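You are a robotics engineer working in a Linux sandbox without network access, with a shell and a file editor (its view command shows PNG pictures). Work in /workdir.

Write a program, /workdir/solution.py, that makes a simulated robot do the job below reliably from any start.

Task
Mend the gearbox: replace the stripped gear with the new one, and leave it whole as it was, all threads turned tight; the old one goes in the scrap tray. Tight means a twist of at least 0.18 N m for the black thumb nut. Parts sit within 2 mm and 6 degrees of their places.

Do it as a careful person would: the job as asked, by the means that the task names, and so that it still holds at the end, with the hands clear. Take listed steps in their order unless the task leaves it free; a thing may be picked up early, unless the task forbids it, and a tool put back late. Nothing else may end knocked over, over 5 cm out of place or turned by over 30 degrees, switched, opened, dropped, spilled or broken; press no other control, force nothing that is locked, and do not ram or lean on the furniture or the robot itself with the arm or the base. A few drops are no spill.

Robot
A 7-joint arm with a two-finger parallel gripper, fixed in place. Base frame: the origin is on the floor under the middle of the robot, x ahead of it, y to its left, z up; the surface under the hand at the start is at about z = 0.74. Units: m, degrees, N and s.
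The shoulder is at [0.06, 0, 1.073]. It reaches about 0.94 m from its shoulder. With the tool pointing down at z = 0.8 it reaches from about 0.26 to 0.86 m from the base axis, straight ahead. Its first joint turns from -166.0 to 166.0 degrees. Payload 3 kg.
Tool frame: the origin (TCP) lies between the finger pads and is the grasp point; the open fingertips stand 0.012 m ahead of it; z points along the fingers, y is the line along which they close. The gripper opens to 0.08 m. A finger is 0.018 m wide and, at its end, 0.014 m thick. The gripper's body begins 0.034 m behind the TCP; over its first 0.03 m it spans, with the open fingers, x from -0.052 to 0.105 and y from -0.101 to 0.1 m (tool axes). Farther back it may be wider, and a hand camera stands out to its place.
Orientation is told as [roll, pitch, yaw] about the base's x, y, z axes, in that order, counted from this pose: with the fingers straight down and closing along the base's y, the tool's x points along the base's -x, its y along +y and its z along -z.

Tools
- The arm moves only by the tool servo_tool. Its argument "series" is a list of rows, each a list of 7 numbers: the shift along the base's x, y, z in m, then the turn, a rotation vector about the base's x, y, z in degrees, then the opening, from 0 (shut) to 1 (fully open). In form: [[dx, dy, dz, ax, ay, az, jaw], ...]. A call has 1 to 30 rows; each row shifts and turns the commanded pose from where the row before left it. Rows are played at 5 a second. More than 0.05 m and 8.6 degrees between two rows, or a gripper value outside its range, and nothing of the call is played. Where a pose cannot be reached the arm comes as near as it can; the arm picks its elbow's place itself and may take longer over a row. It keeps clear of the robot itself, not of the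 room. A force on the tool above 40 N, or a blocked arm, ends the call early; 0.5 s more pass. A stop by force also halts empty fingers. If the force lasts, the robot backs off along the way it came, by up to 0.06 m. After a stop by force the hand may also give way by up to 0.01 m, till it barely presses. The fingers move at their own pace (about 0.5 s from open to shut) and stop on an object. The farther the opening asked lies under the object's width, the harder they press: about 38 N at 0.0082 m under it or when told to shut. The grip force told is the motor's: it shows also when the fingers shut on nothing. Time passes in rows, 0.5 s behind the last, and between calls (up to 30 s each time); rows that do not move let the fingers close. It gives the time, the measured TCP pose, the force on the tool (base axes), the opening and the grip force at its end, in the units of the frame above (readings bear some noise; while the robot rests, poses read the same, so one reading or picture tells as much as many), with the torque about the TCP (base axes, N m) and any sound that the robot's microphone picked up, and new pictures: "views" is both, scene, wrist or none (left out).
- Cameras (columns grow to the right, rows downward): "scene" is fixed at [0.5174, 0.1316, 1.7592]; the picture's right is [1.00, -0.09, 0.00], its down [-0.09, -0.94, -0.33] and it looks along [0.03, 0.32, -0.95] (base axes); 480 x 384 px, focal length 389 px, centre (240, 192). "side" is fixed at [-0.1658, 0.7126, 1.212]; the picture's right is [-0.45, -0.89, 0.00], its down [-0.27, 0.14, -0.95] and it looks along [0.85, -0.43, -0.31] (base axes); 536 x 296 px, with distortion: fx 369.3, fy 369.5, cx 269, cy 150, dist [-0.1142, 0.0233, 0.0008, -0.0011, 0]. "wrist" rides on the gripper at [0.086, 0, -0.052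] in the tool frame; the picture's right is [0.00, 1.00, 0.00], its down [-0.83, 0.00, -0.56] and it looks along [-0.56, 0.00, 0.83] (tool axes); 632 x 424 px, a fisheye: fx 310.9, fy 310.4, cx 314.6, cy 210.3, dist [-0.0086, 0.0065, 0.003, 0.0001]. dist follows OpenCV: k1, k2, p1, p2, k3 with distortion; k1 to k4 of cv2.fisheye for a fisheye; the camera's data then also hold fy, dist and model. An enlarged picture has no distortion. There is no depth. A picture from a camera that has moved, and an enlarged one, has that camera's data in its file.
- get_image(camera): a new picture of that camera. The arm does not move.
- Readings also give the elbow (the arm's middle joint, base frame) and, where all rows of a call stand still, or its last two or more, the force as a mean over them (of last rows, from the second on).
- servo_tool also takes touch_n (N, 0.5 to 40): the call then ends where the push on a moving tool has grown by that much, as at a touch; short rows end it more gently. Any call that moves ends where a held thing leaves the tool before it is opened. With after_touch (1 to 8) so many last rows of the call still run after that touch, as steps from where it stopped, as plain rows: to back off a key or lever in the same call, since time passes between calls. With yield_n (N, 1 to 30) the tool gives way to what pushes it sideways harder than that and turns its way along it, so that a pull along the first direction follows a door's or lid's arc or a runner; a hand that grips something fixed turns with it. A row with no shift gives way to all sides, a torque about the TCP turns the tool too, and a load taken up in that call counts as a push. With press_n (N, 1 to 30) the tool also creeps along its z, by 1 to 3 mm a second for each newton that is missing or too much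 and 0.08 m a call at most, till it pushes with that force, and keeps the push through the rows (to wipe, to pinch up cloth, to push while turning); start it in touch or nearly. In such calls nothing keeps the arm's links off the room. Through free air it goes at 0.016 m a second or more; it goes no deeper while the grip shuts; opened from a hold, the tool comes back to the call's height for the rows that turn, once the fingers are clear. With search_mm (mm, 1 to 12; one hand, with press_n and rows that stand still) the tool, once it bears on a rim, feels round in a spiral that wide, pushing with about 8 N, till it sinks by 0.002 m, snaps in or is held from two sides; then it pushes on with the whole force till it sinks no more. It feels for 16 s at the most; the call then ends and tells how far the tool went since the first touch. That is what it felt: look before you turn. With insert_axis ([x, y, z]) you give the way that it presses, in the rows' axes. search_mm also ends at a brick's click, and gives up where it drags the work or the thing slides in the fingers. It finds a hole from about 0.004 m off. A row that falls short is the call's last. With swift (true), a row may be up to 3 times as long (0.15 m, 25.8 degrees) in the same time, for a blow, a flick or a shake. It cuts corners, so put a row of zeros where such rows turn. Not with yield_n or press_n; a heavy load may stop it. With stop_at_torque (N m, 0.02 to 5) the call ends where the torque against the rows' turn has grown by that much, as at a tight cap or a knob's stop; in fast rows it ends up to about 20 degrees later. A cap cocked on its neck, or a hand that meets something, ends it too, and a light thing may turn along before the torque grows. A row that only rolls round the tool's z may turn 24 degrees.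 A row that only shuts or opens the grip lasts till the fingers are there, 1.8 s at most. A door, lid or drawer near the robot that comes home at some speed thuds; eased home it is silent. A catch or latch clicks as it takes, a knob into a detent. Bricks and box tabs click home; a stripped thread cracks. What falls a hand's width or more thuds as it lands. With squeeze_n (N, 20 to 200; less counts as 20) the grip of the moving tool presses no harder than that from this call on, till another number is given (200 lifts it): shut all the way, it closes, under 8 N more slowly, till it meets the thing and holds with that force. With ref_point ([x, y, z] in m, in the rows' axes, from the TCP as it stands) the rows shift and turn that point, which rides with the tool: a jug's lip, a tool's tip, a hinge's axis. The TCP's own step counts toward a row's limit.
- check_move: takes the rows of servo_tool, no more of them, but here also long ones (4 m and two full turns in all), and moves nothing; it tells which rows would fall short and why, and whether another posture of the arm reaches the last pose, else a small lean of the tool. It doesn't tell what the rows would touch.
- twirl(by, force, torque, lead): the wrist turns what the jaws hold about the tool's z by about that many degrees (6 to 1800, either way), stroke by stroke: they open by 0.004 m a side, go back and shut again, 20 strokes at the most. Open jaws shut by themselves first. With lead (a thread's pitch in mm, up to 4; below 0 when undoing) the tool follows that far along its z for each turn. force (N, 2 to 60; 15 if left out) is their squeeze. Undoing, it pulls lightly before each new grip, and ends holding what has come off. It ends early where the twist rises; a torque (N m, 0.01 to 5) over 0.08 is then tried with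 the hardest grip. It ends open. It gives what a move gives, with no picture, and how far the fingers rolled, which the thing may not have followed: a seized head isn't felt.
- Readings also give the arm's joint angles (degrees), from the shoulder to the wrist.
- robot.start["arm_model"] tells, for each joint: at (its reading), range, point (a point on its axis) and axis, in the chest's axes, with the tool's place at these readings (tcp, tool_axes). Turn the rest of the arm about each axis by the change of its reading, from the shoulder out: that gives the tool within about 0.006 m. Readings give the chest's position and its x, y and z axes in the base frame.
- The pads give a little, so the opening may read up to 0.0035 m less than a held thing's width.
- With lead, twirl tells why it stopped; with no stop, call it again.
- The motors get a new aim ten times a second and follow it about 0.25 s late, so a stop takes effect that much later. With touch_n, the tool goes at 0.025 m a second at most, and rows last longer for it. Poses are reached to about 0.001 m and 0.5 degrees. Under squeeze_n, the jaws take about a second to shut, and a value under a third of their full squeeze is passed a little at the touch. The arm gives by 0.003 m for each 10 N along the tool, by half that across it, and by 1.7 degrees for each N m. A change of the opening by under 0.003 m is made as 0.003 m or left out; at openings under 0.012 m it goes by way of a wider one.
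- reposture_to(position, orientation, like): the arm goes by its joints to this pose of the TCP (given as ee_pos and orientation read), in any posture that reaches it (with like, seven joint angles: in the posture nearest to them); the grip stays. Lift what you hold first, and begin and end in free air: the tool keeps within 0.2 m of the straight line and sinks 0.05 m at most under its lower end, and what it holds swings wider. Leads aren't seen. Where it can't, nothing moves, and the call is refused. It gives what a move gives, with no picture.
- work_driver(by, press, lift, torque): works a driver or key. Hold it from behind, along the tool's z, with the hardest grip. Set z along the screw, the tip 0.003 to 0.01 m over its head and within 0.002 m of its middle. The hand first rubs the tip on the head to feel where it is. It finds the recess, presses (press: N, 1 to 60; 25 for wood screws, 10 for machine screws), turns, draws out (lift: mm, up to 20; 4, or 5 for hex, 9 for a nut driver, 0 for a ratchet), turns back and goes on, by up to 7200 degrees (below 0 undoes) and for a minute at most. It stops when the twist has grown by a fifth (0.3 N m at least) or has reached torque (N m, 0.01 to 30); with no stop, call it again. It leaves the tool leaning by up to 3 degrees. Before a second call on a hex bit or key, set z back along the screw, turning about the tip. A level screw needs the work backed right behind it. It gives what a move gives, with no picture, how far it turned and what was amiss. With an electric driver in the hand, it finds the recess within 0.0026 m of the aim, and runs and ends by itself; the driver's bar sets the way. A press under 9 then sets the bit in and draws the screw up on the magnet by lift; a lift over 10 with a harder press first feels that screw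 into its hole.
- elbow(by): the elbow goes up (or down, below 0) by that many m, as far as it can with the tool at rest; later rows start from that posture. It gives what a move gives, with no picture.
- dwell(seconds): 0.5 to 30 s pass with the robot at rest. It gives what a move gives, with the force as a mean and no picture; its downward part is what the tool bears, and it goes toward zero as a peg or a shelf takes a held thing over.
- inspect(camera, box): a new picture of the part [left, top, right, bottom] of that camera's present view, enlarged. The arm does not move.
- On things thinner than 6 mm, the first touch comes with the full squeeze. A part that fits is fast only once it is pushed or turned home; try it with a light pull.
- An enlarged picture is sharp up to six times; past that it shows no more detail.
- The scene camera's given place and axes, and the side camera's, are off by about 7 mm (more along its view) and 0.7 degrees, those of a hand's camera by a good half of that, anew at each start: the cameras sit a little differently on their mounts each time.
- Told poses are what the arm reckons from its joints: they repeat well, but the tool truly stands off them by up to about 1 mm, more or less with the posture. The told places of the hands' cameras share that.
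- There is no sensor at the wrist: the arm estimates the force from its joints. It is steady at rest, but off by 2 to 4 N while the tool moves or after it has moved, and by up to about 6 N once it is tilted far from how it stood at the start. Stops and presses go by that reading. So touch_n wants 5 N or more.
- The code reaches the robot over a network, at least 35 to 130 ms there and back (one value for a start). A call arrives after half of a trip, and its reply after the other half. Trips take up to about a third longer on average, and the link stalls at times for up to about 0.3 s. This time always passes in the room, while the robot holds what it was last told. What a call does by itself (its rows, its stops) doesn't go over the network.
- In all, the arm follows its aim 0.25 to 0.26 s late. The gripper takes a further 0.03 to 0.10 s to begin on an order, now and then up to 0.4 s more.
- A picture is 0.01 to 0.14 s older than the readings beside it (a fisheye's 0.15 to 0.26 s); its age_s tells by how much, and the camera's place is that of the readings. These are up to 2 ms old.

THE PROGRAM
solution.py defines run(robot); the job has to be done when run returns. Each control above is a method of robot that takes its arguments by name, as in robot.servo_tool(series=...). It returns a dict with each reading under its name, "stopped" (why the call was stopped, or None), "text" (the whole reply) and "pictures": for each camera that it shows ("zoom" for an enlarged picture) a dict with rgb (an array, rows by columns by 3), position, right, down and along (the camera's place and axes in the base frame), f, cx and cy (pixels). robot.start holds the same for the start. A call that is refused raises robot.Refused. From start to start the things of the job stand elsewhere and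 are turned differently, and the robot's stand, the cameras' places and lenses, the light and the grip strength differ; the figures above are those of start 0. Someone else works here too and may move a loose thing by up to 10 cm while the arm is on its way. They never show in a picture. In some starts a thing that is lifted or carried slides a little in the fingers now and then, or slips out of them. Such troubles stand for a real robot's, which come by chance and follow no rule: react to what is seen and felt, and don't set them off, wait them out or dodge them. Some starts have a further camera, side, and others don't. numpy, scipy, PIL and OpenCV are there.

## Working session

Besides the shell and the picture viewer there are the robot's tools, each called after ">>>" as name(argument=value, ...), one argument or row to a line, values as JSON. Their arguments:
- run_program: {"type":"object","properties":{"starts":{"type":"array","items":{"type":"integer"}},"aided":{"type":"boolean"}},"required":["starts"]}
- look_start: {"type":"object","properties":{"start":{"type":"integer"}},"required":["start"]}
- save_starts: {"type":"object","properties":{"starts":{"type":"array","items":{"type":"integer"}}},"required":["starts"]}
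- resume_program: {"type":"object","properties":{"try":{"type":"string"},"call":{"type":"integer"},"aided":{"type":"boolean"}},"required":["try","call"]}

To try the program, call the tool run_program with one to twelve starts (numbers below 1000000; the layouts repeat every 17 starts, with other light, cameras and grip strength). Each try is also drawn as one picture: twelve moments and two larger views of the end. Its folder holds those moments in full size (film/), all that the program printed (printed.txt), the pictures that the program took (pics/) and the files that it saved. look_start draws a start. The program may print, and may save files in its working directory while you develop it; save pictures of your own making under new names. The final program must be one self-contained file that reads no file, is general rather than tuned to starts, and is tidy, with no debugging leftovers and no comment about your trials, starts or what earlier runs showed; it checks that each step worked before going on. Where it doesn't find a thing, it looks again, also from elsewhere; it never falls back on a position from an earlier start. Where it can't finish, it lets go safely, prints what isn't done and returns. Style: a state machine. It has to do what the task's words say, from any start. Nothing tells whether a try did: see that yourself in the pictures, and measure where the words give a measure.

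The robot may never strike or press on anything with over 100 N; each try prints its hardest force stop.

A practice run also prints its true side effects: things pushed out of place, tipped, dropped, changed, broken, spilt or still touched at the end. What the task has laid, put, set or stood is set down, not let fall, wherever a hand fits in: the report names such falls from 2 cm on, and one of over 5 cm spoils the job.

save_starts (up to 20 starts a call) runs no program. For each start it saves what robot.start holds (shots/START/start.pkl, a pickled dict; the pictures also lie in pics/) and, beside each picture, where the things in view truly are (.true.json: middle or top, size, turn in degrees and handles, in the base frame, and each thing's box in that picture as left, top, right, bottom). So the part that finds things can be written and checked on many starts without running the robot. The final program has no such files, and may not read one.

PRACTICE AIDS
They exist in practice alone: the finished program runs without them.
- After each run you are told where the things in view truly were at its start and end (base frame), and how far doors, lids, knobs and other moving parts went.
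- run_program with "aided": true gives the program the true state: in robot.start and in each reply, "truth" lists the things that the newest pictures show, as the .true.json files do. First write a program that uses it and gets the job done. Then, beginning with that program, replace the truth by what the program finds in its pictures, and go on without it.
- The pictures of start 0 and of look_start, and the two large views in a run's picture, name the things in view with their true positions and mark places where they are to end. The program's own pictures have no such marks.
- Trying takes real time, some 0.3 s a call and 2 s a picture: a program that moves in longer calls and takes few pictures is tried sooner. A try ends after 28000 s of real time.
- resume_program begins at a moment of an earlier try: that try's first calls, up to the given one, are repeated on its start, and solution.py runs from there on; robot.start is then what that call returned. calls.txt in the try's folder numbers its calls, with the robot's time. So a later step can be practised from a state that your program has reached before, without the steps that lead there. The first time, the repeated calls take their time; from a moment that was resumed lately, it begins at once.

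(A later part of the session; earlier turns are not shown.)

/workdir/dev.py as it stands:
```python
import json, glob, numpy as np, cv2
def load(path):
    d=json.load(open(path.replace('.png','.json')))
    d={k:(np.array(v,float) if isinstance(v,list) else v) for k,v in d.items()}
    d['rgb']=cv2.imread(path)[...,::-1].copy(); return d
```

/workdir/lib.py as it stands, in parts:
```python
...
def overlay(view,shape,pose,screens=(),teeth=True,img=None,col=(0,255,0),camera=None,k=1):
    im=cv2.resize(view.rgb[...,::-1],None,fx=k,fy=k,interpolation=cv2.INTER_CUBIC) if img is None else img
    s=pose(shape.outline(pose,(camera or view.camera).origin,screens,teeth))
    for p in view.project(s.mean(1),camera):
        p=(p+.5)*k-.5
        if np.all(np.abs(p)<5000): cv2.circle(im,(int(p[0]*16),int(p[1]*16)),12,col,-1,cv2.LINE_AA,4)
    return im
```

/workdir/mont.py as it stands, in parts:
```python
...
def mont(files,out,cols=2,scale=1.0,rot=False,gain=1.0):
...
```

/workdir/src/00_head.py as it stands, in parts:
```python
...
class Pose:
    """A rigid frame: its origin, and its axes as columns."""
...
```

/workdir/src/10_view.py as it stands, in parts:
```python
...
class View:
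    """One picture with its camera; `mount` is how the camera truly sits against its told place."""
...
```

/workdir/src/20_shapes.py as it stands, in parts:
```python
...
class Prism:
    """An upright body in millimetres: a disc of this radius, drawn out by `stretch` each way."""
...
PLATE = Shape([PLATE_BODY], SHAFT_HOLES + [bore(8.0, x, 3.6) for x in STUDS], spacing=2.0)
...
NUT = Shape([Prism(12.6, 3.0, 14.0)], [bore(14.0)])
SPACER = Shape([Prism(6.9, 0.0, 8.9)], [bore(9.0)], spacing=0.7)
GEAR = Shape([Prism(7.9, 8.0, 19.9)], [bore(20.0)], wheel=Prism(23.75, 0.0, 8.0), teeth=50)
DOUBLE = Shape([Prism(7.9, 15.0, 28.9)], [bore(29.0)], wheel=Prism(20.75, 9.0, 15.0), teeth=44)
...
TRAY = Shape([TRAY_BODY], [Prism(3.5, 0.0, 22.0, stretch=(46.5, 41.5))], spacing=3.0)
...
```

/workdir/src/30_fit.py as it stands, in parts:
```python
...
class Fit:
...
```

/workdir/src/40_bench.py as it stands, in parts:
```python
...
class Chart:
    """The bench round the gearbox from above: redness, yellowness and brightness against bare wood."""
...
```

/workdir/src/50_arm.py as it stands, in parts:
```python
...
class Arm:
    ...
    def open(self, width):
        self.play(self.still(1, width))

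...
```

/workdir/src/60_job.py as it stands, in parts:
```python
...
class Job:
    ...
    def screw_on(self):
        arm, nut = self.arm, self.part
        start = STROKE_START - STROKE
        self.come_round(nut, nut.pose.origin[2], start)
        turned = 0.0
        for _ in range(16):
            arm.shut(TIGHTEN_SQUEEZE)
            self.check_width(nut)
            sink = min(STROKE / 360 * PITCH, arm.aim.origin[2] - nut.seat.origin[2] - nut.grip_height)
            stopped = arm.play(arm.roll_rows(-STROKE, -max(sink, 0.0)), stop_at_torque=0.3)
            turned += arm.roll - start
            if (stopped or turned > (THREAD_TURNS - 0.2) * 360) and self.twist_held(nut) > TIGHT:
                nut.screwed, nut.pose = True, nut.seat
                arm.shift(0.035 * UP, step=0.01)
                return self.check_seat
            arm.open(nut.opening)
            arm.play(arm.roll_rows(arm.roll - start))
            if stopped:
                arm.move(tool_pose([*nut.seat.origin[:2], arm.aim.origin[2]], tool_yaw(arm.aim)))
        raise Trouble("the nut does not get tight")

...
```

```bash
cd /workdir; grep -n '^   #' runs/015_start2/log.txt | grep -v patch | cut -c1-170 | sed -n '118,260p'; cat runs/015_start2/printed.txt | tail -30
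```

```text
535:   # look new gear [-0.4113  2.1299  0.    ] [0.1625 0.5244 0.7399] 0.656
537:   # plan [ 0.05   -0.1151 -0.028 ] roll -60.0 lean 0.0 stretch 0.458 crowd 0.0
543:   # STATE choose new gear
544:   # STATE fit new gear
547:   # hand new gear [ 0.7932  0.2356 -1.0304] [ 0.9139  0.2356 21.568 ] [-0.0144  0.0055 -0.9999] 0.844
552:   # fit gap 0.934 [ 1.1 -0.5 -0.3]
555:   # STATE check_seat new gear
558:   # look new gear [0.7036 0.893  1.7089] [0.1431 0.6402 0.7616] 0.837
560:   # seat check True [0.7036 0.893  1.7089]
561:   # STATE choose new gear
562:   # STATE fetch spacer
563:   # plan [ 0.1139 -0.1706 -0.0365] roll -135.0 lean 0.0 stretch 0.425 crowd 0.0
566:   # look spacer [-1.2445  0.3692  0.    ] [0.225  0.4691 0.7399] 0.925
568:   # plan [ 0.1126 -0.1702 -0.0365] roll -135.0 lean 0.0 stretch 0.424 crowd 0.0
574:   # STATE choose spacer
575:   # STATE fit spacer
578:   # hand spacer [-1.1221  0.0418 -0.1239] [-0.9397  0.0418 13.1775] [-0.0254  0.002  -0.9997] 0.953
584:   # fit gap 0.252 [-2.1  0.5  1.2]
587:   # STATE check_seat spacer
590:   # look spacer [1.3891 0.4125 1.4133] [0.1438 0.64   0.7813] 0.888
592:   # seat check True [1.3891 0.4125 1.4133]
593:   # STATE choose spacer
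594:   # STATE fetch double gear
595:   # plan [ 0.1466 -0.1089 -0.021 ] roll -105.0 lean 0.0 stretch 0.488 crowd 0.0
598:   # look double gear [2.0251 0.0726 0.    ] [0.2612 0.5304 0.7399] 0.729
600:   # plan [ 0.1486 -0.1088 -0.021 ] roll -105.0 lean 0.0 stretch 0.489 crowd 0.0
608:   # STATE choose double gear
609:   # STATE fit double gear
612:   # hand double gear [-4.9539 -0.1304  1.7713] [-4.1499 -0.1304 30.3746] [ 0.0123  0.0076 -0.9999] 0.695
620:   # fit gap 32.832 [ 1.8 -0.7  1.1]
622:   # fit gap 32.74 [0.4 0.8 0.4]
625:   # hand double gear [ 5.8313  0.055  -3.1558] [ 1.6815 -0.0754 27.2188] [-0.0122 -0.0013 -0.9999] 0.846
630:   # fit gap 0.893 [-0.7 -1.1  1.8]
633:   # STATE check_seat double gear
636:   # look double gear [0.733  0.0448 1.8125] [0.1081 0.6397 0.7617] 0.811
638:   # seat check True [0.733  0.0448 1.8125]
639:   # STATE choose double gear
640:   # STATE fetch top plate
641:   # plan [-0.0609 -0.1892 -0.0365] roll -88.72 lean 0.0 stretch 0.38 crowd 0.0
644:   # look top plate [ 0.4585 -0.3566  0.    ] [0.0519 0.4503 0.7399] 0.597 0.703
646:   # plan [-0.0604 -0.1896 -0.0365] roll -89.146 lean 0.0 stretch 0.38 crowd 0.0
652:   # STATE choose top plate
653:   # STATE fit top plate
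656:   # hand top plate [ 0.3552 -0.2545 -0.5824] [ 0.4638 -0.2545 13.9139] [ 0.0041  0.0109 -0.9999] 0.711
662:   # fit gap 0.589 [ 0.2 -0.1  1.7]
665:   # STATE check_seat top plate
668:   # look top plate [0.2958 0.4349 0.71  ] [0.1132 0.6401 0.7906] 0.835
670:   # seat check True [0.2958 0.4349 0.71  ]
671:   # STATE choose top plate
672:   # STATE fetch right thumb nut
673:   # plan [ 0.2028 -0.0288 -0.0355] roll -165.0 lean 0.0 stretch 0.584 crowd 0.0
676:   # look right thumb nut [-3.1655 -0.9581  0.    ] [0.3125 0.6092 0.7399] 0.889
678:   # plan [ 0.1997 -0.0298 -0.0355] roll -165.0 lean 0.0 stretch 0.582 crowd 0.0
685:   # STATE choose right thumb nut
686:   # STATE fit right thumb nut
689:   # hand right thumb nut [ 0.8403  0.2752 -1.4138] [ 0.7844  0.2752 13.3827] [-0.0031 -0.0092 -1.    ] 0.919
696:   # fit gap 1.316 [-0.5 -1.   0.5]
699:   # STATE check_seat right thumb nut
702:   # look right thumb nut [0.0218 0.2184 0.9638] [0.1805 0.6398 0.8049] 0.857
704:   # seat check True [0.0218 0.2184 0.9638]
705:   # STATE choose right thumb nut
706:   # STATE screw_on right thumb nut
758:   # twist 0.118 0.022 -0.097
778:   # twist -0.105 -0.182 -0.077
799:   # twist 0.01 -0.223 -0.233
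820:   # twist 0.015 -0.038 -0.053
841:   # twist 0.075 0.032 -0.043
862:   # twist -0.187 -0.023 0.163
883:   # twist -0.078 -0.117 -0.038
904:   # twist -0.088 -0.027 0.062
908:   # SETBACK the nut does not get tight
909:   # STATE recover right thumb nut
912:   # STATE choose right thumb nut
913:   # STATE screw_on right thumb nut
933:   # twist -0.043 -0.137 -0.093
954:   # twist -0.103 -0.073 0.03
975:   # twist 0.015 0.013 -0.002
996:   # twist -0.007 -0.068 -0.062
1017:   # twist 0.158 0.205 0.047
1038:   # twist -0.138 -0.045 0.093
1059:   # twist 0.155 0.097 -0.058
1080:   # twist -0.063 0.077 0.14
1101:   # twist 0.198 0.167 -0.032
1122:   # twist -0.003 -0.098 -0.095
1143:   # twist 0.018 -0.143 -0.162
1164:   # twist 0.038 0.093 0.055
1185:   # twist -0.102 0.057 0.158
1206:   # twist -0.047 -0.027 0.02
1227:   # twist -0.093 -0.113 -0.02
1248:   # twist -0.173 -0.108 0.065
1252:   # SETBACK the nut does not get tight
1253:   # STATE recover right thumb nut
1256:   # STATE choose right thumb nut
1257:   # STATE screw_on right thumb nut
1277:   # twist -0.063 0.032 0.095
1298:   # twist 0.08 0.043 -0.037
1319:   # twist -0.06 0.07 0.13
1340:   # twist 0.06 0.153 0.093
1361:   # twist 0.102 0.223 0.122
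1382:   # twist 0.14 0.188 0.048
1403:   # twist 0.167 0.057 -0.11
1424:   # twist -0.027 0.123 0.15
1445:   # twist -0.088 -0.185 -0.097
1466:   # twist 0.21 0.232 0.022
1487:   # twist 0.193 0.163 -0.03
1508:   # twist 0.025 0.215 0.19
1529:   # twist 0.153 -0.013 -0.167
1550:   # twist 0.183 0.093 -0.09
1571:   # twist 0.088 -0.02 -0.108
1592:   # twist -0.06 0.047 0.107
1596:   # SETBACK the nut does not get tight
1597:   # STATE recover right thumb nut
1600:   # STATE choose right thumb nut
1601:   # STATE screw_on right thumb nut
1621:   # twist 0.167 0.018 -0.148
1642:   # twist 0.047 0.05 0.003
1663:   # twist -0.052 0.038 0.09
1684:   # twist 0.048 0.107 0.058
1705:   # twist -0.042 0.002 0.043
1726:   # twist 0.172 0.222 0.05
1747:   # twist 0.07 -0.047 -0.117
1768:   # twist 0.028 -0.012 -0.04
1789:   # twist -0.098 -0.128 -0.03
1810:   # twist -0.047 -0.01 0.037
1831:   # twist -0.083 0.007 0.09
1852:   # twist 0.053 -0.077 -0.13
1873:   # twist -0.14 -0.118 0.022
1894:   # twist 0.193 0.205 0.012
1915:   # twist -0.12 -0.075 0.045
1936:   # twist -0.003 -0.173 -0.17
1940:   # SETBACK the nut does not get tight
1941:   # STATE recover right thumb nut
1944:   # STATE choose right thumb nut
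1945:   # STATE screw_on right thumb nut
1965:   # twist -0.072 0.017 0.088
1986:   # twist -0.067 -0.103 -0.037
2007:   # twist -0.193 -0.268 -0.075
2028:   # twist 0.067 0.017 -0.05
2049:   # twist 0.063 0.025 -0.038
2070:   # twist -0.015 0.0 0.015
2091:   # twist -0.1 -0.08 0.02
2112:   # twist -0.02 -0.123 -0.103
2133:   # twist -0.037 0.028 0.065
Setback in survey: the arm was stopped: stopped in row 4: the held thing left the tool; the commanded pose is now the measured one
Setback in fetch: the arm was stopped: stopped in row 4: the held thing left the tool; the commanded pose is now the measured one
Setback in screw_on: the nut does not get tight
Setback in screw_on: the nut does not get tight
Setback in screw_on: the nut does not get tight
Setback in screw_on: the nut does not get tight
Setback in screw_on: the nut does not get tight
Setback in screw_on: the nut does not get tight
Setback in screw_on: the nut does not get tight
Setback in screw_on: the nut does not get tight
Setback in screw_on: the nut does not get tight
Setback in screw_on: the nut does not get tight
Setback in screw_on: the nut does not get tight
Not done: the left thumb nut is on the gearbox; it was to be put on the gearbox.
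```

```bash
cd /workdir; sed -n '308,323p;490,504p' runs/015_start2/log.txt | cut -c1-260
```

```text
   # plan [ 0.1878  0.0728 -0.0236] roll -105.005 lean 0.0 stretch 0.671 crowd 0.0
190 servo {'n': 15} 340.9 [0.3009, 0.7115, 0.8414] [0.0, 0.0, 176.1] F [-0.21, 0.21, -0.37] Mz 0.02 w 0.0148 26.6 j 40 50 -83 e1.15 
191 inspect {'camera': 'wrist', 'box': [216, 212, 420, 416]}
   # hand stripped gear [ 0.2585 -0.6216  2.8487] [ 0.2728 -0.2865 24.8075] [-0.0112 -0.0012 -0.9999] 0.757
   @ dump 19 hand
192 inspect {'camera': 'wrist', 'box': [173, 53, 459, 339]}
   # look scrap tray [-3.7422 -2.2232  0.    ] [0.2971 0.7093 0.7399] 0.408
   @ dump 20 look
   # STATE survey stripped gear
193 servo {'n': 2} 343.5 [0.3006, 0.7116, 0.8806] [-0.1, 0.0, 176.6] F [0.1, -0.4, -0.8] Mz -0.09 w 0.0148 25.7 j 39 52 -84 e1.17 
194 servo {'n': 13} 344.8 [0.2572, 0.6367, 0.9191] [-0.2, -0.1, 152.2] F [-0.7, 0.4, -1.6] Mz -0.14 w 0.0 33.9 j 26 57 -54 e1.26 heard: thud | stopped in row 4: the held thing left the tool; the commanded pose is now the measured one
   # SETBACK the arm was stopped: stopped in row 4: the held thing left the tool; the commanded pose is now the measured one
   # STATE recover stripped gear
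195 servo {'n': 1} 345.8 [0.257, 0.6368, 0.9191] [-0.1, -0.1, 152.3] F [-0.79, 0.18, -1.85] Mz -0.17 w 0.0281 0.0 j 26 57 -54 e1.26 
196 servo {'n': 5} 347.4 [0.2576, 0.6369, 0.9587] [-0.1, -0.1, 152.3] F [0.1, -0.1, -0.5] Mz -0.05 w 0.0281 0.0 j 25 59 -55 e1.27 
   # STATE choose stripped gear
   # plan [ 0.0523 -0.1172 -0.028 ] roll -60.0 lean 0.0 stretch 0.457 crowd 0.0
243 servo {'n': 16} 426.4 [0.1647, 0.5217, 0.8071] [0.2, -0.1, 138.7] F [0.26, 0.86, 0.34] Mz -0.04 w 0.0476 0.1 j -52 134 -91 e1.29 
244 inspect {'camera': 'wrist', 'box': [219, 139, 411, 331]}
   # look new gear [-0.5833  2.3218  0.    ] [0.1643 0.5246 0.7399] 0.697
   @ dump 35 look
   # plan [ 0.0517 -0.1149 -0.028 ] roll -60.0 lean 0.0 stretch 0.459 crowd 0.0
245 servo {'n': 1} 428.4 [0.1639, 0.5243, 0.8073] [0.2, -0.1, 138.7] F [-0.2, -0.5, -0.4] Mz -0.12 w 0.0273 0.0 j -52 134 -91 e1.29 
246 servo {'n': 4} 429.8 [0.1641, 0.5242, 0.7837] [0.2, -0.1, 138.7] F [2.3, 0.8, 0.1] Mz 0.1 w 0.0273 0.0 j -55 137 -93 e1.28 
247 servo {'touch_n': 8.0, 'n': 6} 431.6 [0.1646, 0.5244, 0.7616] [0.2, -0.1, 138.8] F [0.5, -0.3, 1.3] Mz -0.01 w 0.0273 0.0 j -57 140 -95 e1.26 
248 servo {'squeeze_n': 32.0, 'n': 1} 433.3 [0.1644, 0.5244, 0.7618] [0.2, -0.1, 138.8] F [0.06, -0.15, 1.23] Mz -0.05 w 0.0154 26.3 j -57 140 -95 e1.27 
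249 servo {'n': 4} 434.9 [0.1639, 0.5249, 0.7826] [0.2, -0.1, 138.8] F [0.8, 0.0, -0.8] Mz -0.01 w 0.0026 0.0 j -55 137 -94 e1.28 stopped in row 4: the held thing left the tool; the commanded pose is now the measured one
   # SETBACK the arm was stopped: stopped in row 4: the held thing left the tool; the commanded pose is now the measured one
   # STATE recover new gear
250 servo {'n': 1} 435.9 [0.164, 0.525, 0.7826] [0.3, -0.1, 138.7] F [2.34, -0.14, -1.95] Mz 0.02 w 0.0281 0.1 j -55 137 -93 e1.28 
251 servo {'n': 5} 437.5 [0.1639, 0.5245, 0.8228] [0.2, -0.1, 138.8] F [-0.9, 0.2, -2.2] Mz -0.08 w 0.0281 0.0 j -50 131 -90 e1.30 
```

```bash
cd /workdir; sed -n '706,800p' runs/015_start2/log.txt | sed -e 's/stop_at_torque/sat/' | cut -c1-220
```

```text
   # STATE screw_on right thumb nut
354 servo {'n': 10} 590.0 [0.1801, 0.6399, 0.8435] [0.2, 0.0, -106.4] F [1.0, 0.1, -2.1] Mz 0.06 w 0.0386 0.1 j -70 146 -192 e1.27 
355 servo {'touch_n': 8.0, 'n': 7} 592.0 [0.1801, 0.6399, 0.8183] [0.2, 0.0, -106.6] F [0.6, -0.9, 0.6] Mz 0.08 w 0.0386 0.1 j -71 147 -193 e1.25 
356 servo {'squeeze_n': 36.0, 'n': 1} 593.4 [0.1809, 0.6398, 0.8183] [0.2, 0.0, -106.7] F [1.92, -0.07, 0.23] Mz 0.08 w 0.0252 34.3 j -71 147 -193 e1.25 
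357 servo {'sat': 0.3, 'n': 10} 596.0 [0.181, 0.64, 0.8178] [0.0, -0.2, 14.3] F [3.8, 0.4, 0.1] Mz 0.09 w 0.0252 33.4 j -49 117 30 e1.18 
358 servo {'n': 1} 597.0 [0.1803, 0.6399, 0.8179] [0.0, -0.2, 14.3] F [0.64, 1.08, 0.56] Mz -0.04 w 0.0371 0.0 j -49 117 30 e1.18 
359 servo {'n': 11} 600.0 [0.1809, 0.6395, 0.8178] [0.0, 0.0, -106.4] F [1.2, -0.8, -0.9] Mz 0.17 w 0.0371 0.2 j -71 147 -193 e1.25 
360 servo {'squeeze_n': 36.0, 'n': 1} 601.2 [0.1812, 0.6395, 0.818] [0.0, 0.0, -106.6] F [2.53, -0.51, -0.56] Mz 0.11 w 0.0252 34.0 j -71 147 -193 e1.25 
361 servo {'sat': 0.3, 'n': 10} 603.8 [0.1815, 0.64, 0.8175] [0.0, -0.1, 14.1] F [3.2, 1.5, -1.1] Mz 0.04 w 0.0252 34.4 j -49 117 30 e1.18 
362 servo {'n': 1} 604.8 [0.1805, 0.6399, 0.8173] [0.1, -0.1, 14.6] F [1.51, -0.28, -0.13] Mz 0.18 w 0.0371 0.0 j -49 117 30 e1.18 
363 servo {'n': 11} 607.7 [0.1799, 0.6395, 0.8171] [0.4, 0.0, -106.1] F [0.7, 0.5, -0.7] Mz 0.15 w 0.0371 0.0 j -70 147 -193 e1.25 
364 servo {'squeeze_n': 36.0, 'n': 1} 608.9 [0.1809, 0.6392, 0.8169] [0.4, 0.0, -106.6] F [0.01, -0.67, 0.0] Mz -0.03 w 0.0252 34.4 j -70 147 -193 e1.25 
365 servo {'sat': 0.3, 'n': 10} 613.2 [0.1818, 0.6401, 0.8165] [0.1, -0.1, 14.4] F [2.7, 1.7, -0.5] Mz 0.14 w 0.0252 33.6 j -49 117 30 e1.18 
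366 servo {'n': 1} 614.7 [0.1818, 0.6401, 0.8165] [0.1, -0.1, 14.3] F [0.19, 0.45, 0.11] Mz 0.03 w 0.0371 0.0 j -49 117 30 e1.18 
367 servo {'n': 11} 617.5 [0.1801, 0.6402, 0.8166] [0.3, 0.1, -105.8] F [-0.7, 0.6, 0.1] Mz 0.12 w 0.0371 0.2 j -69 146 -195 e1.25 
368 servo {'squeeze_n': 36.0, 'n': 1} 618.7 [0.1812, 0.6399, 0.8166] [0.3, 0.2, -106.5] F [1.34, 0.62, -0.84] Mz 0.08 w 0.0252 35.0 j -69 146 -194 e1.25 
369 servo {'sat': 0.3, 'n': 10} 621.3 [0.1811, 0.6399, 0.8158] [0.2, 0.0, 14.3] F [4.6, 1.2, -1.3] Mz -0.17 w 0.0252 34.5 j -49 116 30 e1.17 
370 servo {'n': 1} 622.7 [0.181, 0.6399, 0.8157] [0.2, 0.1, 14.1] F [0.84, 0.53, -1.43] Mz 0.09 w 0.0371 0.0 j -49 117 30 e1.17 
371 servo {'n': 10} 625.4 [0.1806, 0.6397, 0.8151] [0.3, 0.2, -106.0] F [0.2, -1.0, -1.3] Mz 0.12 w 0.0371 0.1 j -68 145 -195 e1.25 
372 servo {'squeeze_n': 36.0, 'n': 1} 626.8 [0.1812, 0.6395, 0.8153] [0.3, 0.1, -106.4] F [1.42, -0.63, -1.35] Mz -0.13 w 0.0252 34.7 j -69 145 -195 e1.25 
373 servo {'sat': 0.3, 'n': 10} 630.6 [0.1813, 0.6402, 0.8147] [0.3, 0.0, 14.1] F [3.9, -0.2, -0.3] Mz 0.08 w 0.0252 34.6 j -49 116 29 e1.17 
374 servo {'n': 1} 632.1 [0.1813, 0.6402, 0.8147] [0.3, 0.1, 13.9] F [-1.16, -0.01, -1.55] Mz -0.03 w 0.0371 0.0 j -49 116 30 e1.17 
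375 servo {'n': 11} 634.9 [0.1804, 0.6399, 0.8148] [0.2, 0.3, -106.3] F [1.7, -2.6, -0.3] Mz 0.03 w 0.0371 0.0 j -68 144 -195 e1.25 
376 servo {'squeeze_n': 36.0, 'n': 1} 636.1 [0.1811, 0.6398, 0.8148] [0.2, 0.2, -106.4] F [1.18, -1.02, -0.45] Mz 0.08 w 0.0252 34.5 j -68 144 -195 e1.25 
377 servo {'sat': 0.3, 'n': 10} 638.7 [0.1811, 0.6399, 0.8143] [0.3, 0.0, 14.4] F [5.4, 3.6, 1.3] Mz 0.03 w 0.0252 34.6 j -48 116 29 e1.17 
378 servo {'n': 1} 640.5 [0.181, 0.6399, 0.8143] [0.3, 0.0, 14.1] F [1.4, 1.2, 2.22] Mz 0.08 w 0.0371 0.1 j -48 116 29 e1.17 
379 servo {'n': 10} 643.1 [0.1797, 0.6401, 0.8143] [0.0, -0.1, -105.7] F [0.7, -0.1, 0.4] Mz 0.01 w 0.0371 0.0 j -68 144 -196 e1.25 
380 servo {'squeeze_n': 36.0, 'n': 1} 644.4 [0.1811, 0.6395, 0.8145] [0.0, -0.1, -106.5] F [1.75, 1.33, -0.81] Mz 0.08 w 0.0249 34.6 j -68 144 -195 e1.25 
381 servo {'sat': 0.3, 'n': 10} 647.0 [0.1815, 0.6401, 0.8141] [0.2, -0.2, 14.4] F [4.2, -0.1, 1.2] Mz 0.01 w 0.0249 34.2 j -48 116 29 e1.17 
382 servo {'n': 1} 648.4 [0.1814, 0.6401, 0.814] [0.2, -0.2, 14.2] F [0.03, 0.34, -0.99] Mz 0.19 w 0.038 0.1 j -48 116 29 e1.17 
383 servo {'n': 10} 651.0 [0.1797, 0.6401, 0.8135] [0.1, 0.0, -105.9] F [-0.3, -1.7, 1.1] Mz 0.12 w 0.038 0.0 j -67 143 -196 e1.25 
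384 servo {'squeeze_n': 36.0, 'n': 1} 652.3 [0.1812, 0.6396, 0.8135] [0.2, 0.0, -106.3] F [1.6, -0.25, 0.43] Mz 0.02 w 0.0249 33.9 j -67 143 -196 e1.24 
385 servo {'sat': 0.3, 'n': 10} 654.9 [0.1814, 0.64, 0.8127] [0.2, -0.1, 14.1] F [3.8, 1.3, -0.2] Mz 0.02 w 0.0249 35.0 j -49 117 30 e1.17 
386 servo {'n': 1} 655.7 [0.1804, 0.6398, 0.8127] [0.3, -0.1, 14.6] F [1.42, 0.98, -0.44] Mz 0.0 w 0.038 0.0 j -49 117 29 e1.17 
387 servo {'n': 10} 658.5 [0.1809, 0.6399, 0.8125] [0.2, 0.0, -106.3] F [-0.1, -1.1, 1.0] Mz 0.01 w 0.038 0.0 j -69 145 -195 e1.25 
388 servo {'squeeze_n': 36.0, 'n': 1} 659.7 [0.1813, 0.6397, 0.8124] [0.3, 0.0, -106.5] F [2.16, 0.06, 0.78] Mz 0.0 w 0.0249 33.9 j -69 145 -195 e1.25 
389 servo {'sat': 0.3, 'n': 10} 662.4 [0.1808, 0.6398, 0.8119] [0.2, -0.1, 14.3] F [4.0, 0.4, 0.3] Mz 0.05 w 0.0249 33.6 j -48 116 29 e1.17 
390 servo {'n': 8} 664.6 [0.18, 0.6402, 0.812] [0.0, 0.1, -8.8] F [-0.58, -0.79, 0.21] Mz 0.11 w 0.0246 33.2 j -48 116 53 e1.17 
391 dwell {'seconds': 0.5} 665.7 [0.18, 0.6402, 0.812] [0.0, 0.1, -9.0] F [-1.0, -0.61, 0.19] Mz -0.01 w 0.0246 33.6 j -48 116 53 e1.17 
392 dwell {'seconds': 0.5} 666.8 [0.18, 0.6402, 0.8119] [0.0, 0.1, -9.1] F [-1.13, -0.48, 0.15] Mz 0.12 w 0.0246 33.5 j -48 116 53 e1.17 
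393 dwell {'seconds': 0.5} 667.9 [0.18, 0.6402, 0.8119] [0.0, 0.1, -9.1] F [-1.17, -0.49, 0.11] Mz 0.01 w 0.0246 33.5 j -48 116 53 e1.17 
394 dwell {'seconds': 0.5} 669.0 [0.18, 0.6402, 0.8119] [0.0, 0.1, -9.1] F [-1.22, -0.48, 0.12] Mz 0.08 w 0.0246 33.4 j -48 116 53 e1.17 
395 dwell {'seconds': 0.5} 670.1 [0.18, 0.6402, 0.8119] [0.0, 0.1, -9.1] F [-1.22, -0.48, 0.11] Mz -0.02 w 0.0246 33.8 j -48 116 53 e1.17 
396 dwell {'seconds': 0.5} 671.2 [0.18, 0.6402, 0.8119] [0.0, 0.1, -9.1] F [-1.26, -0.51, 0.09] Mz -0.05 w 0.0246 33.7 j -48 116 53 e1.17 
397 servo {'n': 1} 672.2 [0.1803, 0.6402, 0.8122] [0.0, 0.1, -9.6] F [0.33, -0.21, -0.68] Mz -0.09 w 0.0377 0.0 j -48 116 53 e1.17 
398 dwell {'seconds': 0.5} 673.3 [0.1802, 0.6402, 0.8122] [0.0, 0.1, -9.6] F [1.44, -0.12, -1.02] Mz -0.1 w 0.0377 0.1 j -48 116 53 e1.17 
399 dwell {'seconds': 0.5} 674.4 [0.1802, 0.6402, 0.8122] [0.0, 0.1, -9.6] F [1.44, -0.11, -1.01] Mz -0.09 w 0.0377 0.1 j -48 116 53 e1.17 
400 dwell {'seconds': 0.5} 675.5 [0.1802, 0.6402, 0.8122] [0.0, 0.1, -9.6] F [1.43, -0.12, -1.0] Mz -0.1 w 0.0377 0.1 j -48 116 53 e1.17 
401 dwell {'seconds': 0.5} 676.6 [0.1802, 0.6402, 0.8122] [0.0, 0.1, -9.6] F [1.41, -0.12, -0.98] Mz -0.1 w 0.0377 0.0 j -48 116 53 e1.17 
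402 dwell {'seconds': 0.5} 677.7 [0.1802, 0.6402, 0.8122] [0.0, 0.1, -9.6] F [1.36, -0.15, -1.0] Mz -0.09 w 0.0377 0.0 j -48 116 53 e1.17 
403 dwell {'seconds': 0.5} 678.9 [0.1802, 0.6402, 0.8122] [0.0, 0.1, -9.6] F [1.37, -0.12, -1.0] Mz -0.1 w 0.0377 0.1 j -48 116 53 e1.17 
404 servo {'n': 1} 679.7 [0.1802, 0.6402, 0.8122] [0.0, 0.1, -9.6] F [1.39, -0.12, -0.99] Mz -0.1 w 0.0377 0.0 j -48 116 53 e1.17 
   # twist 0.118 0.022 -0.097
405 servo {'n': 1} 680.5 [0.1802, 0.6402, 0.8122] [0.0, 0.1, -9.6] F [1.36, -0.1, -0.99] Mz -0.1 w 0.0377 0.1 j -48 116 53 e1.17 
406 servo {'n': 12} 683.5 [0.1798, 0.64, 0.8129] [0.4, 0.2, -105.7] F [0.5, 0.4, -0.5] Mz -0.08 w 0.0377 0.0 j -71 148 -193 e1.25 
407 servo {'squeeze_n': 36.0, 'n': 1} 684.9 [0.181, 0.6397, 0.8126] [0.2, 0.1, -106.4] F [1.15, -0.12, -0.37] Mz 0.01 w 0.0249 34.0 j -72 148 -193 e1.25 
408 servo {'sat': 0.3, 'n': 10} 686.0 [0.1803, 0.6389, 0.8128] [-0.1, 0.0, -134.8] F [1.5, -0.4, -0.5] Mz 0.01 w 0.0246 32.2 j -67 143 -168 e1.25 stopped in row 3: the torque grew by the amount asked; the commanded pose 
409 servo {'n': 8} 688.2 [0.1799, 0.6393, 0.8129] [-0.1, 0.0, -158.5] F [0.12, 0.38, 0.75] Mz -0.03 w 0.0246 32.7 j -64 139 -146 e1.24 
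410 dwell {'seconds': 0.5} 689.3 [0.1799, 0.6393, 0.8129] [-0.1, 0.0, -158.6] F [0.04, 0.59, 1.07] Mz -0.05 w 0.0246 33.5 j -64 139 -146 e1.24 
411 dwell {'seconds': 0.5} 690.5 [0.1799, 0.6393, 0.8129] [-0.1, 0.1, -158.7] F [-0.06, 0.67, 1.14] Mz -0.26 w 0.0246 33.2 j -64 139 -146 e1.24 
412 dwell {'seconds': 0.5} 691.5 [0.1799, 0.6393, 0.8129] [-0.1, 0.0, -158.7] F [-0.07, 0.69, 1.11] Mz -0.14 w 0.0246 32.4 j -64 139 -146 e1.24 
413 dwell {'seconds': 0.5} 692.7 [0.1799, 0.6393, 0.8129] [-0.1, 0.0, -158.7] F [-0.11, 0.72, 1.13] Mz -0.38 w 0.0246 32.8 j -64 139 -146 e1.24 
414 dwell {'seconds': 0.5} 693.8 [0.1799, 0.6393, 0.8129] [-0.1, 0.0, -158.7] F [-0.14, 0.72, 1.14] Mz 0.0 w 0.0246 32.0 j -64 139 -146 e1.24 
415 dwell {'seconds': 0.5} 694.9 [0.1799, 0.6393, 0.8129] [-0.1, 0.0, -158.7] F [-0.1, 0.68, 1.13] Mz -0.26 w 0.0246 32.6 j -64 139 -146 e1.24 
416 servo {'n': 1} 695.9 [0.1799, 0.6393, 0.8129] [-0.1, 0.0, -158.7] F [0.39, 0.48, 0.92] Mz -0.08 w 0.0377 0.1 j -64 139 -146 e1.24 
417 dwell {'seconds': 0.5} 697.0 [0.1799, 0.6393, 0.8129] [-0.1, 0.0, -158.7] F [0.51, 0.43, 0.91] Mz -0.07 w 0.0377 0.1 j -64 139 -146 e1.24 
418 dwell {'seconds': 0.5} 698.1 [0.1799, 0.6393, 0.8129] [-0.1, 0.0, -158.7] F [0.51, 0.42, 0.9] Mz -0.08 w 0.0377 0.1 j -64 139 -146 e1.24 
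419 dwell {'seconds': 0.5} 699.2 [0.1799, 0.6393, 0.8129] [-0.1, 0.0, -158.7] F [0.48, 0.42, 0.9] Mz -0.08 w 0.0377 0.1 j -64 139 -146 e1.24 
420 dwell {'seconds': 0.5} 700.4 [0.1799, 0.6393, 0.8129] [-0.1, 0.0, -158.7] F [0.49, 0.42, 0.89] Mz -0.08 w 0.0377 0.0 j -64 139 -146 e1.24 
421 dwell {'seconds': 0.5} 701.5 [0.1799, 0.6393, 0.8129] [-0.1, 0.0, -158.7] F [0.48, 0.43, 0.89] Mz -0.07 w 0.0377 0.0 j -64 139 -146 e1.24 
422 dwell {'seconds': 0.5} 702.6 [0.1799, 0.6393, 0.8129] [-0.1, 0.0, -158.7] F [0.48, 0.43, 0.92] Mz -0.08 w 0.0377 0.0 j -64 139 -146 e1.24 
423 servo {'n': 1} 703.4 [0.1799, 0.6393, 0.8129] [-0.1, 0.0, -158.7] F [0.47, 0.42, 0.9] Mz -0.08 w 0.0377 0.0 j -64 139 -146 e1.24 
   # twist -0.105 -0.182 -0.077
424 servo {'n': 1} 704.2 [0.1799, 0.6393, 0.8129] [-0.1, 0.0, -158.7] F [0.48, 0.4, 0.92] Mz -0.08 w 0.0377 0.0 j -64 139 -146 e1.24 
425 servo {'n': 3} 705.4 [0.1808, 0.6392, 0.8129] [0.1, 0.1, -106.3] F [0.0, -1.3, -1.4] Mz 0.02 w 0.0377 0.0 j -71 147 -194 e1.25 
426 servo {'n': 1} 706.2 [0.1804, 0.6392, 0.8131] [0.1, 0.1, -106.5] F [-0.3, -2.5, -0.9] Mz 0.12 w 0.0377 0.1 j -70 147 -194 e1.25 
427 servo {'squeeze_n': 36.0, 'n': 1} 707.6 [0.1813, 0.6399, 0.8132] [0.1, 0.1, -106.5] F [0.9, 0.44, -1.7] Mz -0.02 w 0.0246 34.1 j -71 147 -194 e1.25 
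428 servo {'sat': 0.3, 'n': 10} 708.8 [0.1807, 0.6394, 0.8134] [0.0, 0.1, -140.2] F [0.0, 1.0, 0.6] Mz -0.16 w 0.0246 34.2 j -66 142 -163 e1.24 stopped in row 3: the torque grew by the amount asked; the commanded pose is
429 servo {'n': 8} 711.0 [0.1803, 0.6397, 0.8134] [0.0, 0.1, -164.0] F [0.0, -1.34, -0.79] Mz -0.2 w 0.0246 33.3 j -63 138 -141 e1.24 
430 dwell {'seconds': 0.5} 712.1 [0.1803, 0.6397, 0.8134] [-0.1, 0.1, -164.1] F [-0.14, -1.28, -0.58] Mz -0.34 w 0.0246 33.7 j -63 138 -141 e1.24 
431 dwell {'seconds': 0.5} 713.2 [0.1803, 0.6397, 0.8134] [-0.1, 0.1, -164.2] F [-0.17, -1.22, -0.56] Mz -0.35 w 0.0246 33.5 j -63 138 -141 e1.24 
432 dwell {'seconds': 0.5} 714.3 [0.1803, 0.6397, 0.8134] [-0.1, 0.1, -164.2] F [-0.19, -1.21, -0.52] Mz -0.2 w 0.0246 33.5 j -63 138 -141 e1.24 
433 dwell {'seconds': 0.5} 715.4 [0.1803, 0.6397, 0.8134] [-0.1, 0.1, -164.3] F [-0.21, -1.17, -0.57] Mz -0.04 w 0.0246 33.6 j -63 138 -141 e1.24 
434 dwell {'seconds': 0.5} 716.5 [0.1803, 0.6397, 0.8134] [-0.1, 0.1, -164.3] F [-0.2, -1.12, -0.55] Mz -0.04 w 0.0246 33.9 j -63 138 -141 e1.24 
435 dwell {'seconds': 0.5} 717.8 [0.1803, 0.6397, 0.8134] [-0.1, 0.1, -164.3] F [-0.18, -1.14, -0.56] Mz -0.37 w 0.0246 33.9 j -63 138 -141 e1.24 
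436 servo {'n': 1} 718.8 [0.1803, 0.6397, 0.8135] [-0.1, 0.1, -164.3] F [-0.28, -1.21, -0.91] Mz -0.24 w 0.0377 0.1 j -63 138 -141 e1.24 
437 dwell {'seconds': 0.5} 719.9 [0.1803, 0.6397, 0.8135] [-0.1, 0.1, -164.3] F [-0.31, -1.22, -0.87] Mz -0.23 w 0.0377 0.1 j -63 138 -141 e1.24 
438 dwell {'seconds': 0.5} 721.0 [0.1803, 0.6397, 0.8134] [-0.1, 0.1, -164.3] F [-0.31, -1.23, -0.88] Mz -0.23 w 0.0377 0.2 j -63 138 -141 e1.24 
439 dwell {'seconds': 0.5} 722.1 [0.1803, 0.6397, 0.8134] [-0.1, 0.1, -164.3] F [-0.31, -1.22, -0.88] Mz -0.23 w 0.0377 0.1 j -63 138 -141 e1.24 
440 dwell {'seconds': 0.5} 723.2 [0.1803, 0.6397, 0.8134] [-0.1, 0.1, -164.3] F [-0.3, -1.2, -0.88] Mz -0.23 w 0.0377 0.0 j -63 138 -141 e1.24 
441 dwell {'seconds': 0.5} 724.3 [0.1803, 0.6397, 0.8134] [-0.1, 0.1, -164.3] F [-0.32, -1.2, -0.89] Mz -0.24 w 0.0377 0.0 j -63 138 -141 e1.24 
442 dwell {'seconds': 0.5} 725.4 [0.1803, 0.6397, 0.8134] [-0.1, 0.1, -164.3] F [-0.34, -1.21, -0.91] Mz -0.24 w 0.0377 0.0 j -63 138 -141 e1.24 
443 servo {'n': 1} 726.2 [0.1803, 0.6397, 0.8134] [-0.1, 0.1, -164.3] F [-0.32, -1.2, -0.91] Mz -0.23 w 0.0377 0.1 j -63 138 -141 e1.24 
   # twist 0.01 -0.223 -0.233
444 servo {'n': 1} 727.0 [0.1803, 0.6397, 0.8134] [-0.1, 0.1, -164.3] F [-0.31, -1.22, -0.93] Mz -0.24 w 0.0377 0.0 j -63 138 -141 e1.24 
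```

```bash
cd /workdir; grep -n '^   #' runs/015_start2/log.txt | grep -v patch | cut -c1-170 | sed -n '260,500p' | grep -v twist; grep twist runs/015_start2/log.txt | awk '{s+=$3; q+=$3*$3; n++} END {print n, s/n, sqrt(q/n-(s/n)^2)}'
```

```text
2284:   # SETBACK the nut does not get tight
2285:   # STATE recover right thumb nut
2288:   # STATE choose right thumb nut
2289:   # STATE screw_on right thumb nut
2611:   # SETBACK the nut does not get tight
2612:   # STATE recover right thumb nut
2615:   # STATE choose right thumb nut
2616:   # STATE screw_on right thumb nut
2743:   # STATE check_seat right thumb nut
2746:   # look right thumb nut [0.3422 0.1711 0.9549] [0.1808 0.6398 0.7989] 0.94
2748:   # seat check True [0.3422 0.1711 0.9549]
2749:   # STATE choose right thumb nut
2750:   # STATE fetch left thumb nut
2751:   # plan [-0.1308 -0.1202 -0.0355] roll -75.0 lean 0.0 stretch 0.452 crowd 0.0
2754:   # look left thumb nut [0.1156 0.1627 0.    ] [-0.0181  0.5201  0.7399] 0.929
2756:   # plan [-0.1307 -0.1201 -0.0355] roll -75.0 lean 0.0 stretch 0.452 crowd 0.0
2762:   # STATE choose left thumb nut
2763:   # STATE fit left thumb nut
2766:   # hand left thumb nut [ 0.6059  0.0765 -1.0735] [ 0.14    0.0765 13.4254] [-0.0047 -0.0109 -0.9999] 0.912
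2773:   # fit gap 1.075 [-1.  -2.2 -1.5]
2776:   # STATE check_seat left thumb nut
2779:   # look left thumb nut [0.1389 0.3588 0.9265] [0.0446 0.6401 0.8048] 0.944
2781:   # seat check True [0.1389 0.3588 0.9265]
2782:   # STATE choose left thumb nut
2783:   # STATE screw_on left thumb nut
2985:   # SETBACK the nut does not get tight
2986:   # STATE recover left thumb nut
2989:   # STATE choose left thumb nut
2990:   # STATE screw_on left thumb nut
3312:   # SETBACK the nut does not get tight
3313:   # STATE recover left thumb nut
3316:   # STATE choose left thumb nut
3317:   # STATE screw_on left thumb nut
3639:   # SETBACK the nut does not get tight
3640:   # STATE recover left thumb nut
3643:   # STATE choose left thumb nut
3644:   # STATE screw_on left thumb nut
3983:   # SETBACK the nut does not get tight
3984:   # STATE recover left thumb nut
3987:   # STATE choose left thumb nut
3988:   # STATE screw_on left thumb nut
4327:   # SETBACK the nut does not get tight
4328:   # STATE give_up left thumb nut
163 -0.0135706 0.101322
```

```bash
cd /workdir; grep -c heard runs/015_start2/log.txt; grep heard runs/015_start2/log.txt | cut -c1-250; grep "stop_at_torque" runs/015_start2/log.txt | sed -e 's/.*e1\.[0-9]* *//' | cut -c1-40 | sort | uniq -c; awk '/STATE/ {st=$3" "$4" "$5} / j / {for(i=1;i<=NF;i++) if($i=="j") {k=$(i+1)" "$(i+2)" "$(i+3)" "$(i+4)}; if (st!=last) {print $1, st, k; last=st}}' runs/015_start2/log.txt | head -50
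```

```text
1
194 servo {'n': 13} 344.8 [0.2572, 0.6367, 0.9191] [-0.2, -0.1, 152.2] F [-0.7, 0.4, -1.6] Mz -0.14 w 0.0 33.9 j 26 57 -54 e1.26 heard: thud | stopped in row 4: the held thing left the tool; the commanded pose is now the measured one
     21 
      1 stopped in row 10: the torque grew by th
    144 stopped in row 2: the torque grew by the
     11 stopped in row 3: the torque grew by the
      3 stopped in row 5: the torque grew by the
      2 stopped in row 9: the torque grew by the
2 measure_gearbox left thumb 45 0 45 e1.40
19 survey left thumb 62 23 -83 e1.29
25 unscrew left thumb 60 33 -70 e1.28
70 park left thumb 59 34 -47 e1.30
76 unscrew right thumb 46 36 -81 e1.26
121 park right thumb 30 42 -138 e1.21
127 take_off top plate 49 39 -72 e1.26
134 park top plate 45 38 -56 e1.33
140 take_off double gear 50 38 -71 e1.25
147 park double gear 31 36 -79 e1.29
153 take_off spacer  47 38 -75 e1.25
161 park spacer  26 38 -89 e1.31
167 take_off stripped gear 47 38 -74 e1.25
174 scrap stripped gear 48 34 -89 e1.18
177 survey stripped gear 47 36 -90 e1.20
182 scrap stripped gear 43 42 -86 e1.17
185 survey stripped gear 43 44 -87 e1.19
190 scrap stripped gear 40 50 -83 e1.15
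193 survey stripped gear 39 52 -84 e1.17
195 recover stripped gear 26 57 -54 e1.26
197 search stripped gear 25 59 -55 e1.27
203 fetch stripped gear -75 142 -127 e1.23
210 scrap stripped gear -84 142 -121 e1.18
213 survey stripped gear -83 141 -120 e1.19
218 scrap stripped gear -85 144 -120 e1.18
221 survey stripped gear -84 143 -120 e1.20
226 scrap stripped gear -84 142 -120 e1.17
229 survey stripped gear -83 141 -121 e1.19
234 scrap stripped gear -84 143 -120 e1.17
243 fetch new gear -52 134 -91 e1.29
250 recover new gear -55 137 -93 e1.28
252 search new gear -50 131 -90 e1.30
258 fetch new gear -55 137 -90 e1.30
265 fit new gear -64 143 -117 e1.27
272 check_seat new gear -62 141 -120 e1.25
274 fetch spacer  -67 143 -163 e1.32
281 fit spacer  -58 136 -122 e1.25
289 check_seat spacer  -59 137 -123 e1.25
291 fetch double gear -63 133 -135 e1.28
300 fit double gear -53 134 -119 e1.26
316 check_seat double gear -53 135 -119 e1.24
318 fetch top plate -49 146 -114 e1.34
325 fit top plate -60 143 -115 e1.26
333 check_seat top plate -60 142 -115 e1.26
335 fetch right thumb -83 146 -185 e1.23
343 fit right thumb -61 136 -125 e1.25
352 check_seat right thumb -60 134 -124 e1.25
354 screw_on right thumb -70 146 -192 e1.27
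547 recover right thumb -68 144 -195 e1.25
549 screw_on right thumb -66 142 -194 e1.26
```

View /workdir/runs/015_start2/film.png

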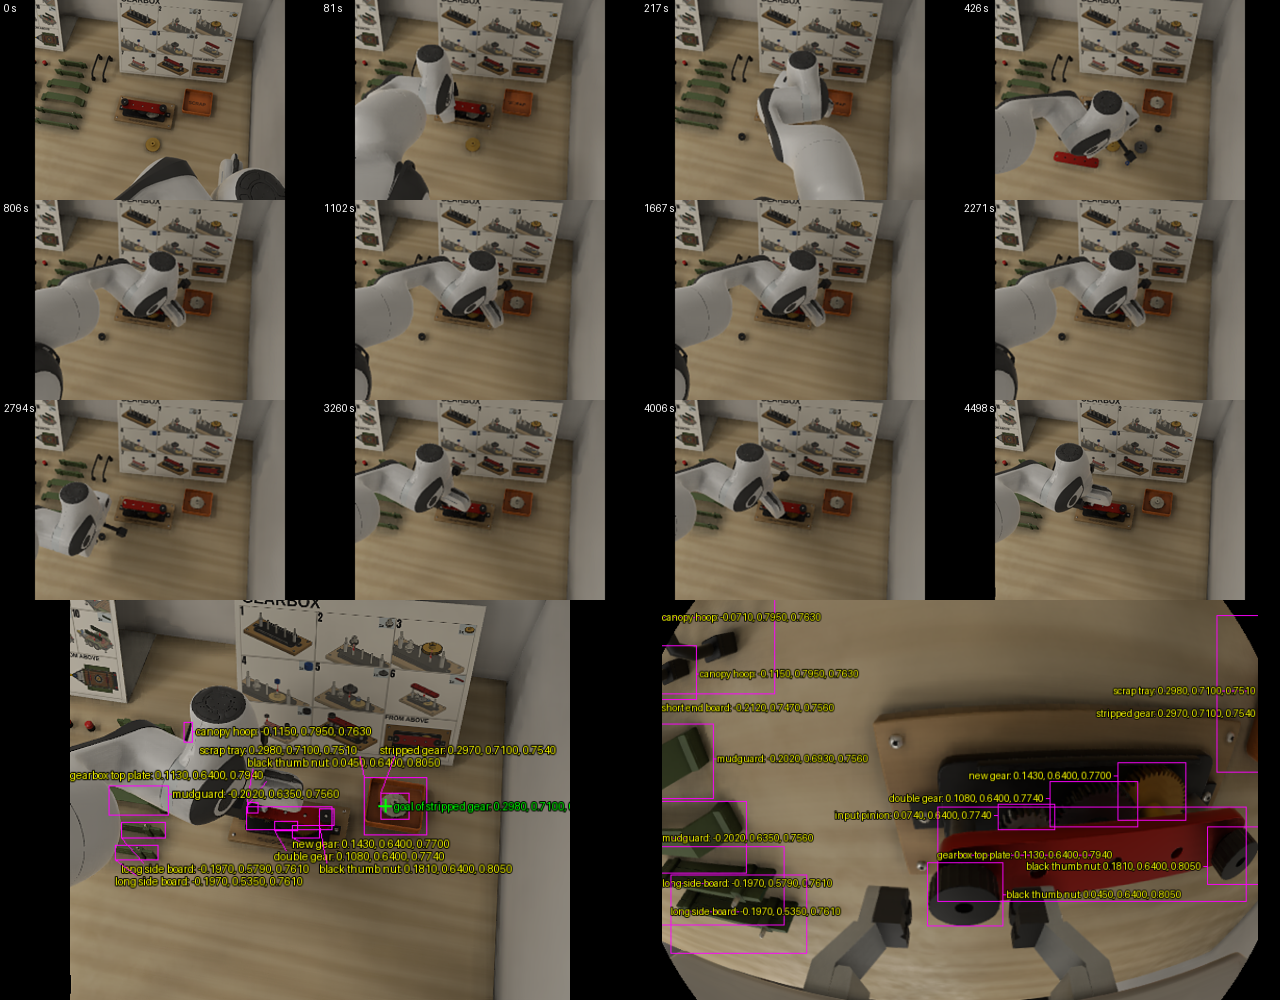

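```bash
cd /workdir; cat lib.py; cat mont.py | head -30; ls tmp | tr '\n' ' '
```

```text
import glob as _g
for _f in sorted(_g.glob('/workdir/src/*.py')): exec(compile(open(_f).read(),_f,'exec'))
from dev import load
def overlay(view,shape,pose,screens=(),teeth=True,img=None,col=(0,255,0),camera=None,k=1):
    im=cv2.resize(view.rgb[...,::-1],None,fx=k,fy=k,interpolation=cv2.INTER_CUBIC) if img is None else img
    s=pose(shape.outline(pose,(camera or view.camera).origin,screens,teeth))
    for p in view.project(s.mean(1),camera):
        p=(p+.5)*k-.5
        if np.all(np.abs(p)<5000): cv2.circle(im,(int(p[0]*16),int(p[1]*16)),12,col,-1,cv2.LINE_AA,4)
    return im
import sys, cv2, numpy as np
def mont(files,out,cols=2,scale=1.0,rot=False,gain=1.0):
    ims=[cv2.imread(f) if isinstance(f,str) else f for f in files]
    if rot: ims=[i[::-1,::-1] for i in ims]
    ims=[cv2.resize(i,None,fx=scale,fy=scale,interpolation=cv2.INTER_CUBIC) for i in ims]
    h=max(i.shape[0] for i in ims); w=max(i.shape[1] for i in ims)
    rows=(len(ims)+cols-1)//cols
    m=np.zeros((rows*h,cols*w,3),np.uint8)
    for k,i in enumerate(ims):
        i=np.clip(i*gain,0,255).astype(np.uint8) if gain!=1 else i.copy()
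        if isinstance(files[k],str): cv2.putText(i,files[k].split('/')[-1],(3,14),0,0.45,(0,255,255),1)
        m[k//cols*h:k//cols*h+i.shape[0],k%cols*w:k%cols*w+i.shape[1]]=i
    cv2.imwrite(out,m)
if __name__=='__main__':
    import argparse
    ap=argparse.ArgumentParser(); ap.add_argument('out'); ap.add_argument('files',nargs='+'); ap.add_argument('-c',type=int,default=2); ap.add_argument('-s',type=float,default=1); ap.add_argument('-r',action='store_true'); ap.add_argument('-g',type=float,default=1)
    a=ap.parse_args(); mont(a.files,a.out,a.c,a.s,a.r,a.g)
a.png b.png c.png e2.py lay.py m.png m2.png mount8.npy scene0.png scene1.png t1.py t2.py t3.py t4.py t5.py t6.py t7.py t8.py t9.py wrist0.png wrist1.png 
```

```bash
cd /workdir; cat >> lib.py <<'E'
import pickle
def undump(path):
    d=pickle.load(open(path,'rb'))
    def un(x):
        if isinstance(x,tuple) and x and isinstance(x[0],str):
            if x[0]=='Pose': return Pose(x[1],x[2])
            if x[0]=='Prism': return Prism(*x[1:])
            if x[0]=='Fit': return Fit(un(x[1]),x[2])
            if x[0]=='View':
                v=View.__new__(View); v.lens=x[1]; v.rgb=cv2.imdecode(x[2],1); v.camera=v.told=un(x[3]); v.smoothed={}; return v
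            if x[0]=='Chart':
                c=Chart(un(x[1])); c.tints=x[2].astype(np.float32); c.seen=x[3]; return c
        if isinstance(x,list): return [un(y) for y in x]
        return x
    return {k:un(v) for k,v in d.items()}
SHAPES={'left thumb nut':NUT,'right thumb nut':NUT,'top plate':PLATE,'double gear':DOUBLE,'spacer':SPACER,'stripped gear':GEAR,'new gear':GEAR,'scrap tray':TRAY}
def show(paths,out='/workdir/tmp/m.png',cols=3,size=420,gain=1.5,over=True):
    from mont import mont
    ims=[]
    for p in paths:
        d=undump(p); v=d['view']; k=size/v.rgb.shape[0]
        im=np.clip(cv2.resize(v.rgb[...,::-1],None,fx=k,fy=k,interpolation=cv2.INTER_AREA)*gain,0,255).astype(np.uint8)
        if over: im=overlay(v,SHAPES[d['shape']],d['fit'].pose,d['screens'],img=im,k=k)
        im=im[::-1,::-1].copy()
        cv2.putText(im,'%s %.2f'%('/'.join(p.split('/')[-2:]).replace('.pkl',''),d['fit'].quality),(3,14),0,0.42,(0,255,255),1)
        ims.append(im)
    mont(ims,out,cols)
E
cat > show.py <<'E'
import sys,glob
from lib import *
import argparse
ap=argparse.ArgumentParser(); ap.add_argument('items',nargs='+'); ap.add_argument('-c',type=int,default=3); ap.add_argument('-s',type=int,default=420); ap.add_argument('-n',action='store_true'); ap.add_argument('-g',type=float,default=1.5)
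a=ap.parse_args()
paths=[]
for it in a.items:   # run:start:dump,dump
    r,s,ds=it.split(':')
    for d in ds.split(','): paths+=glob.glob('/workdir/runs/%03d_start%s/d%03d_*.pkl'%(int(r),s,int(d)))
show(paths,cols=a.c,size=a.s,over=not a.n,gain=a.g)
E
python3 show.py 15:2:14,44,45,3,5,11
```

```text
(no output)
```

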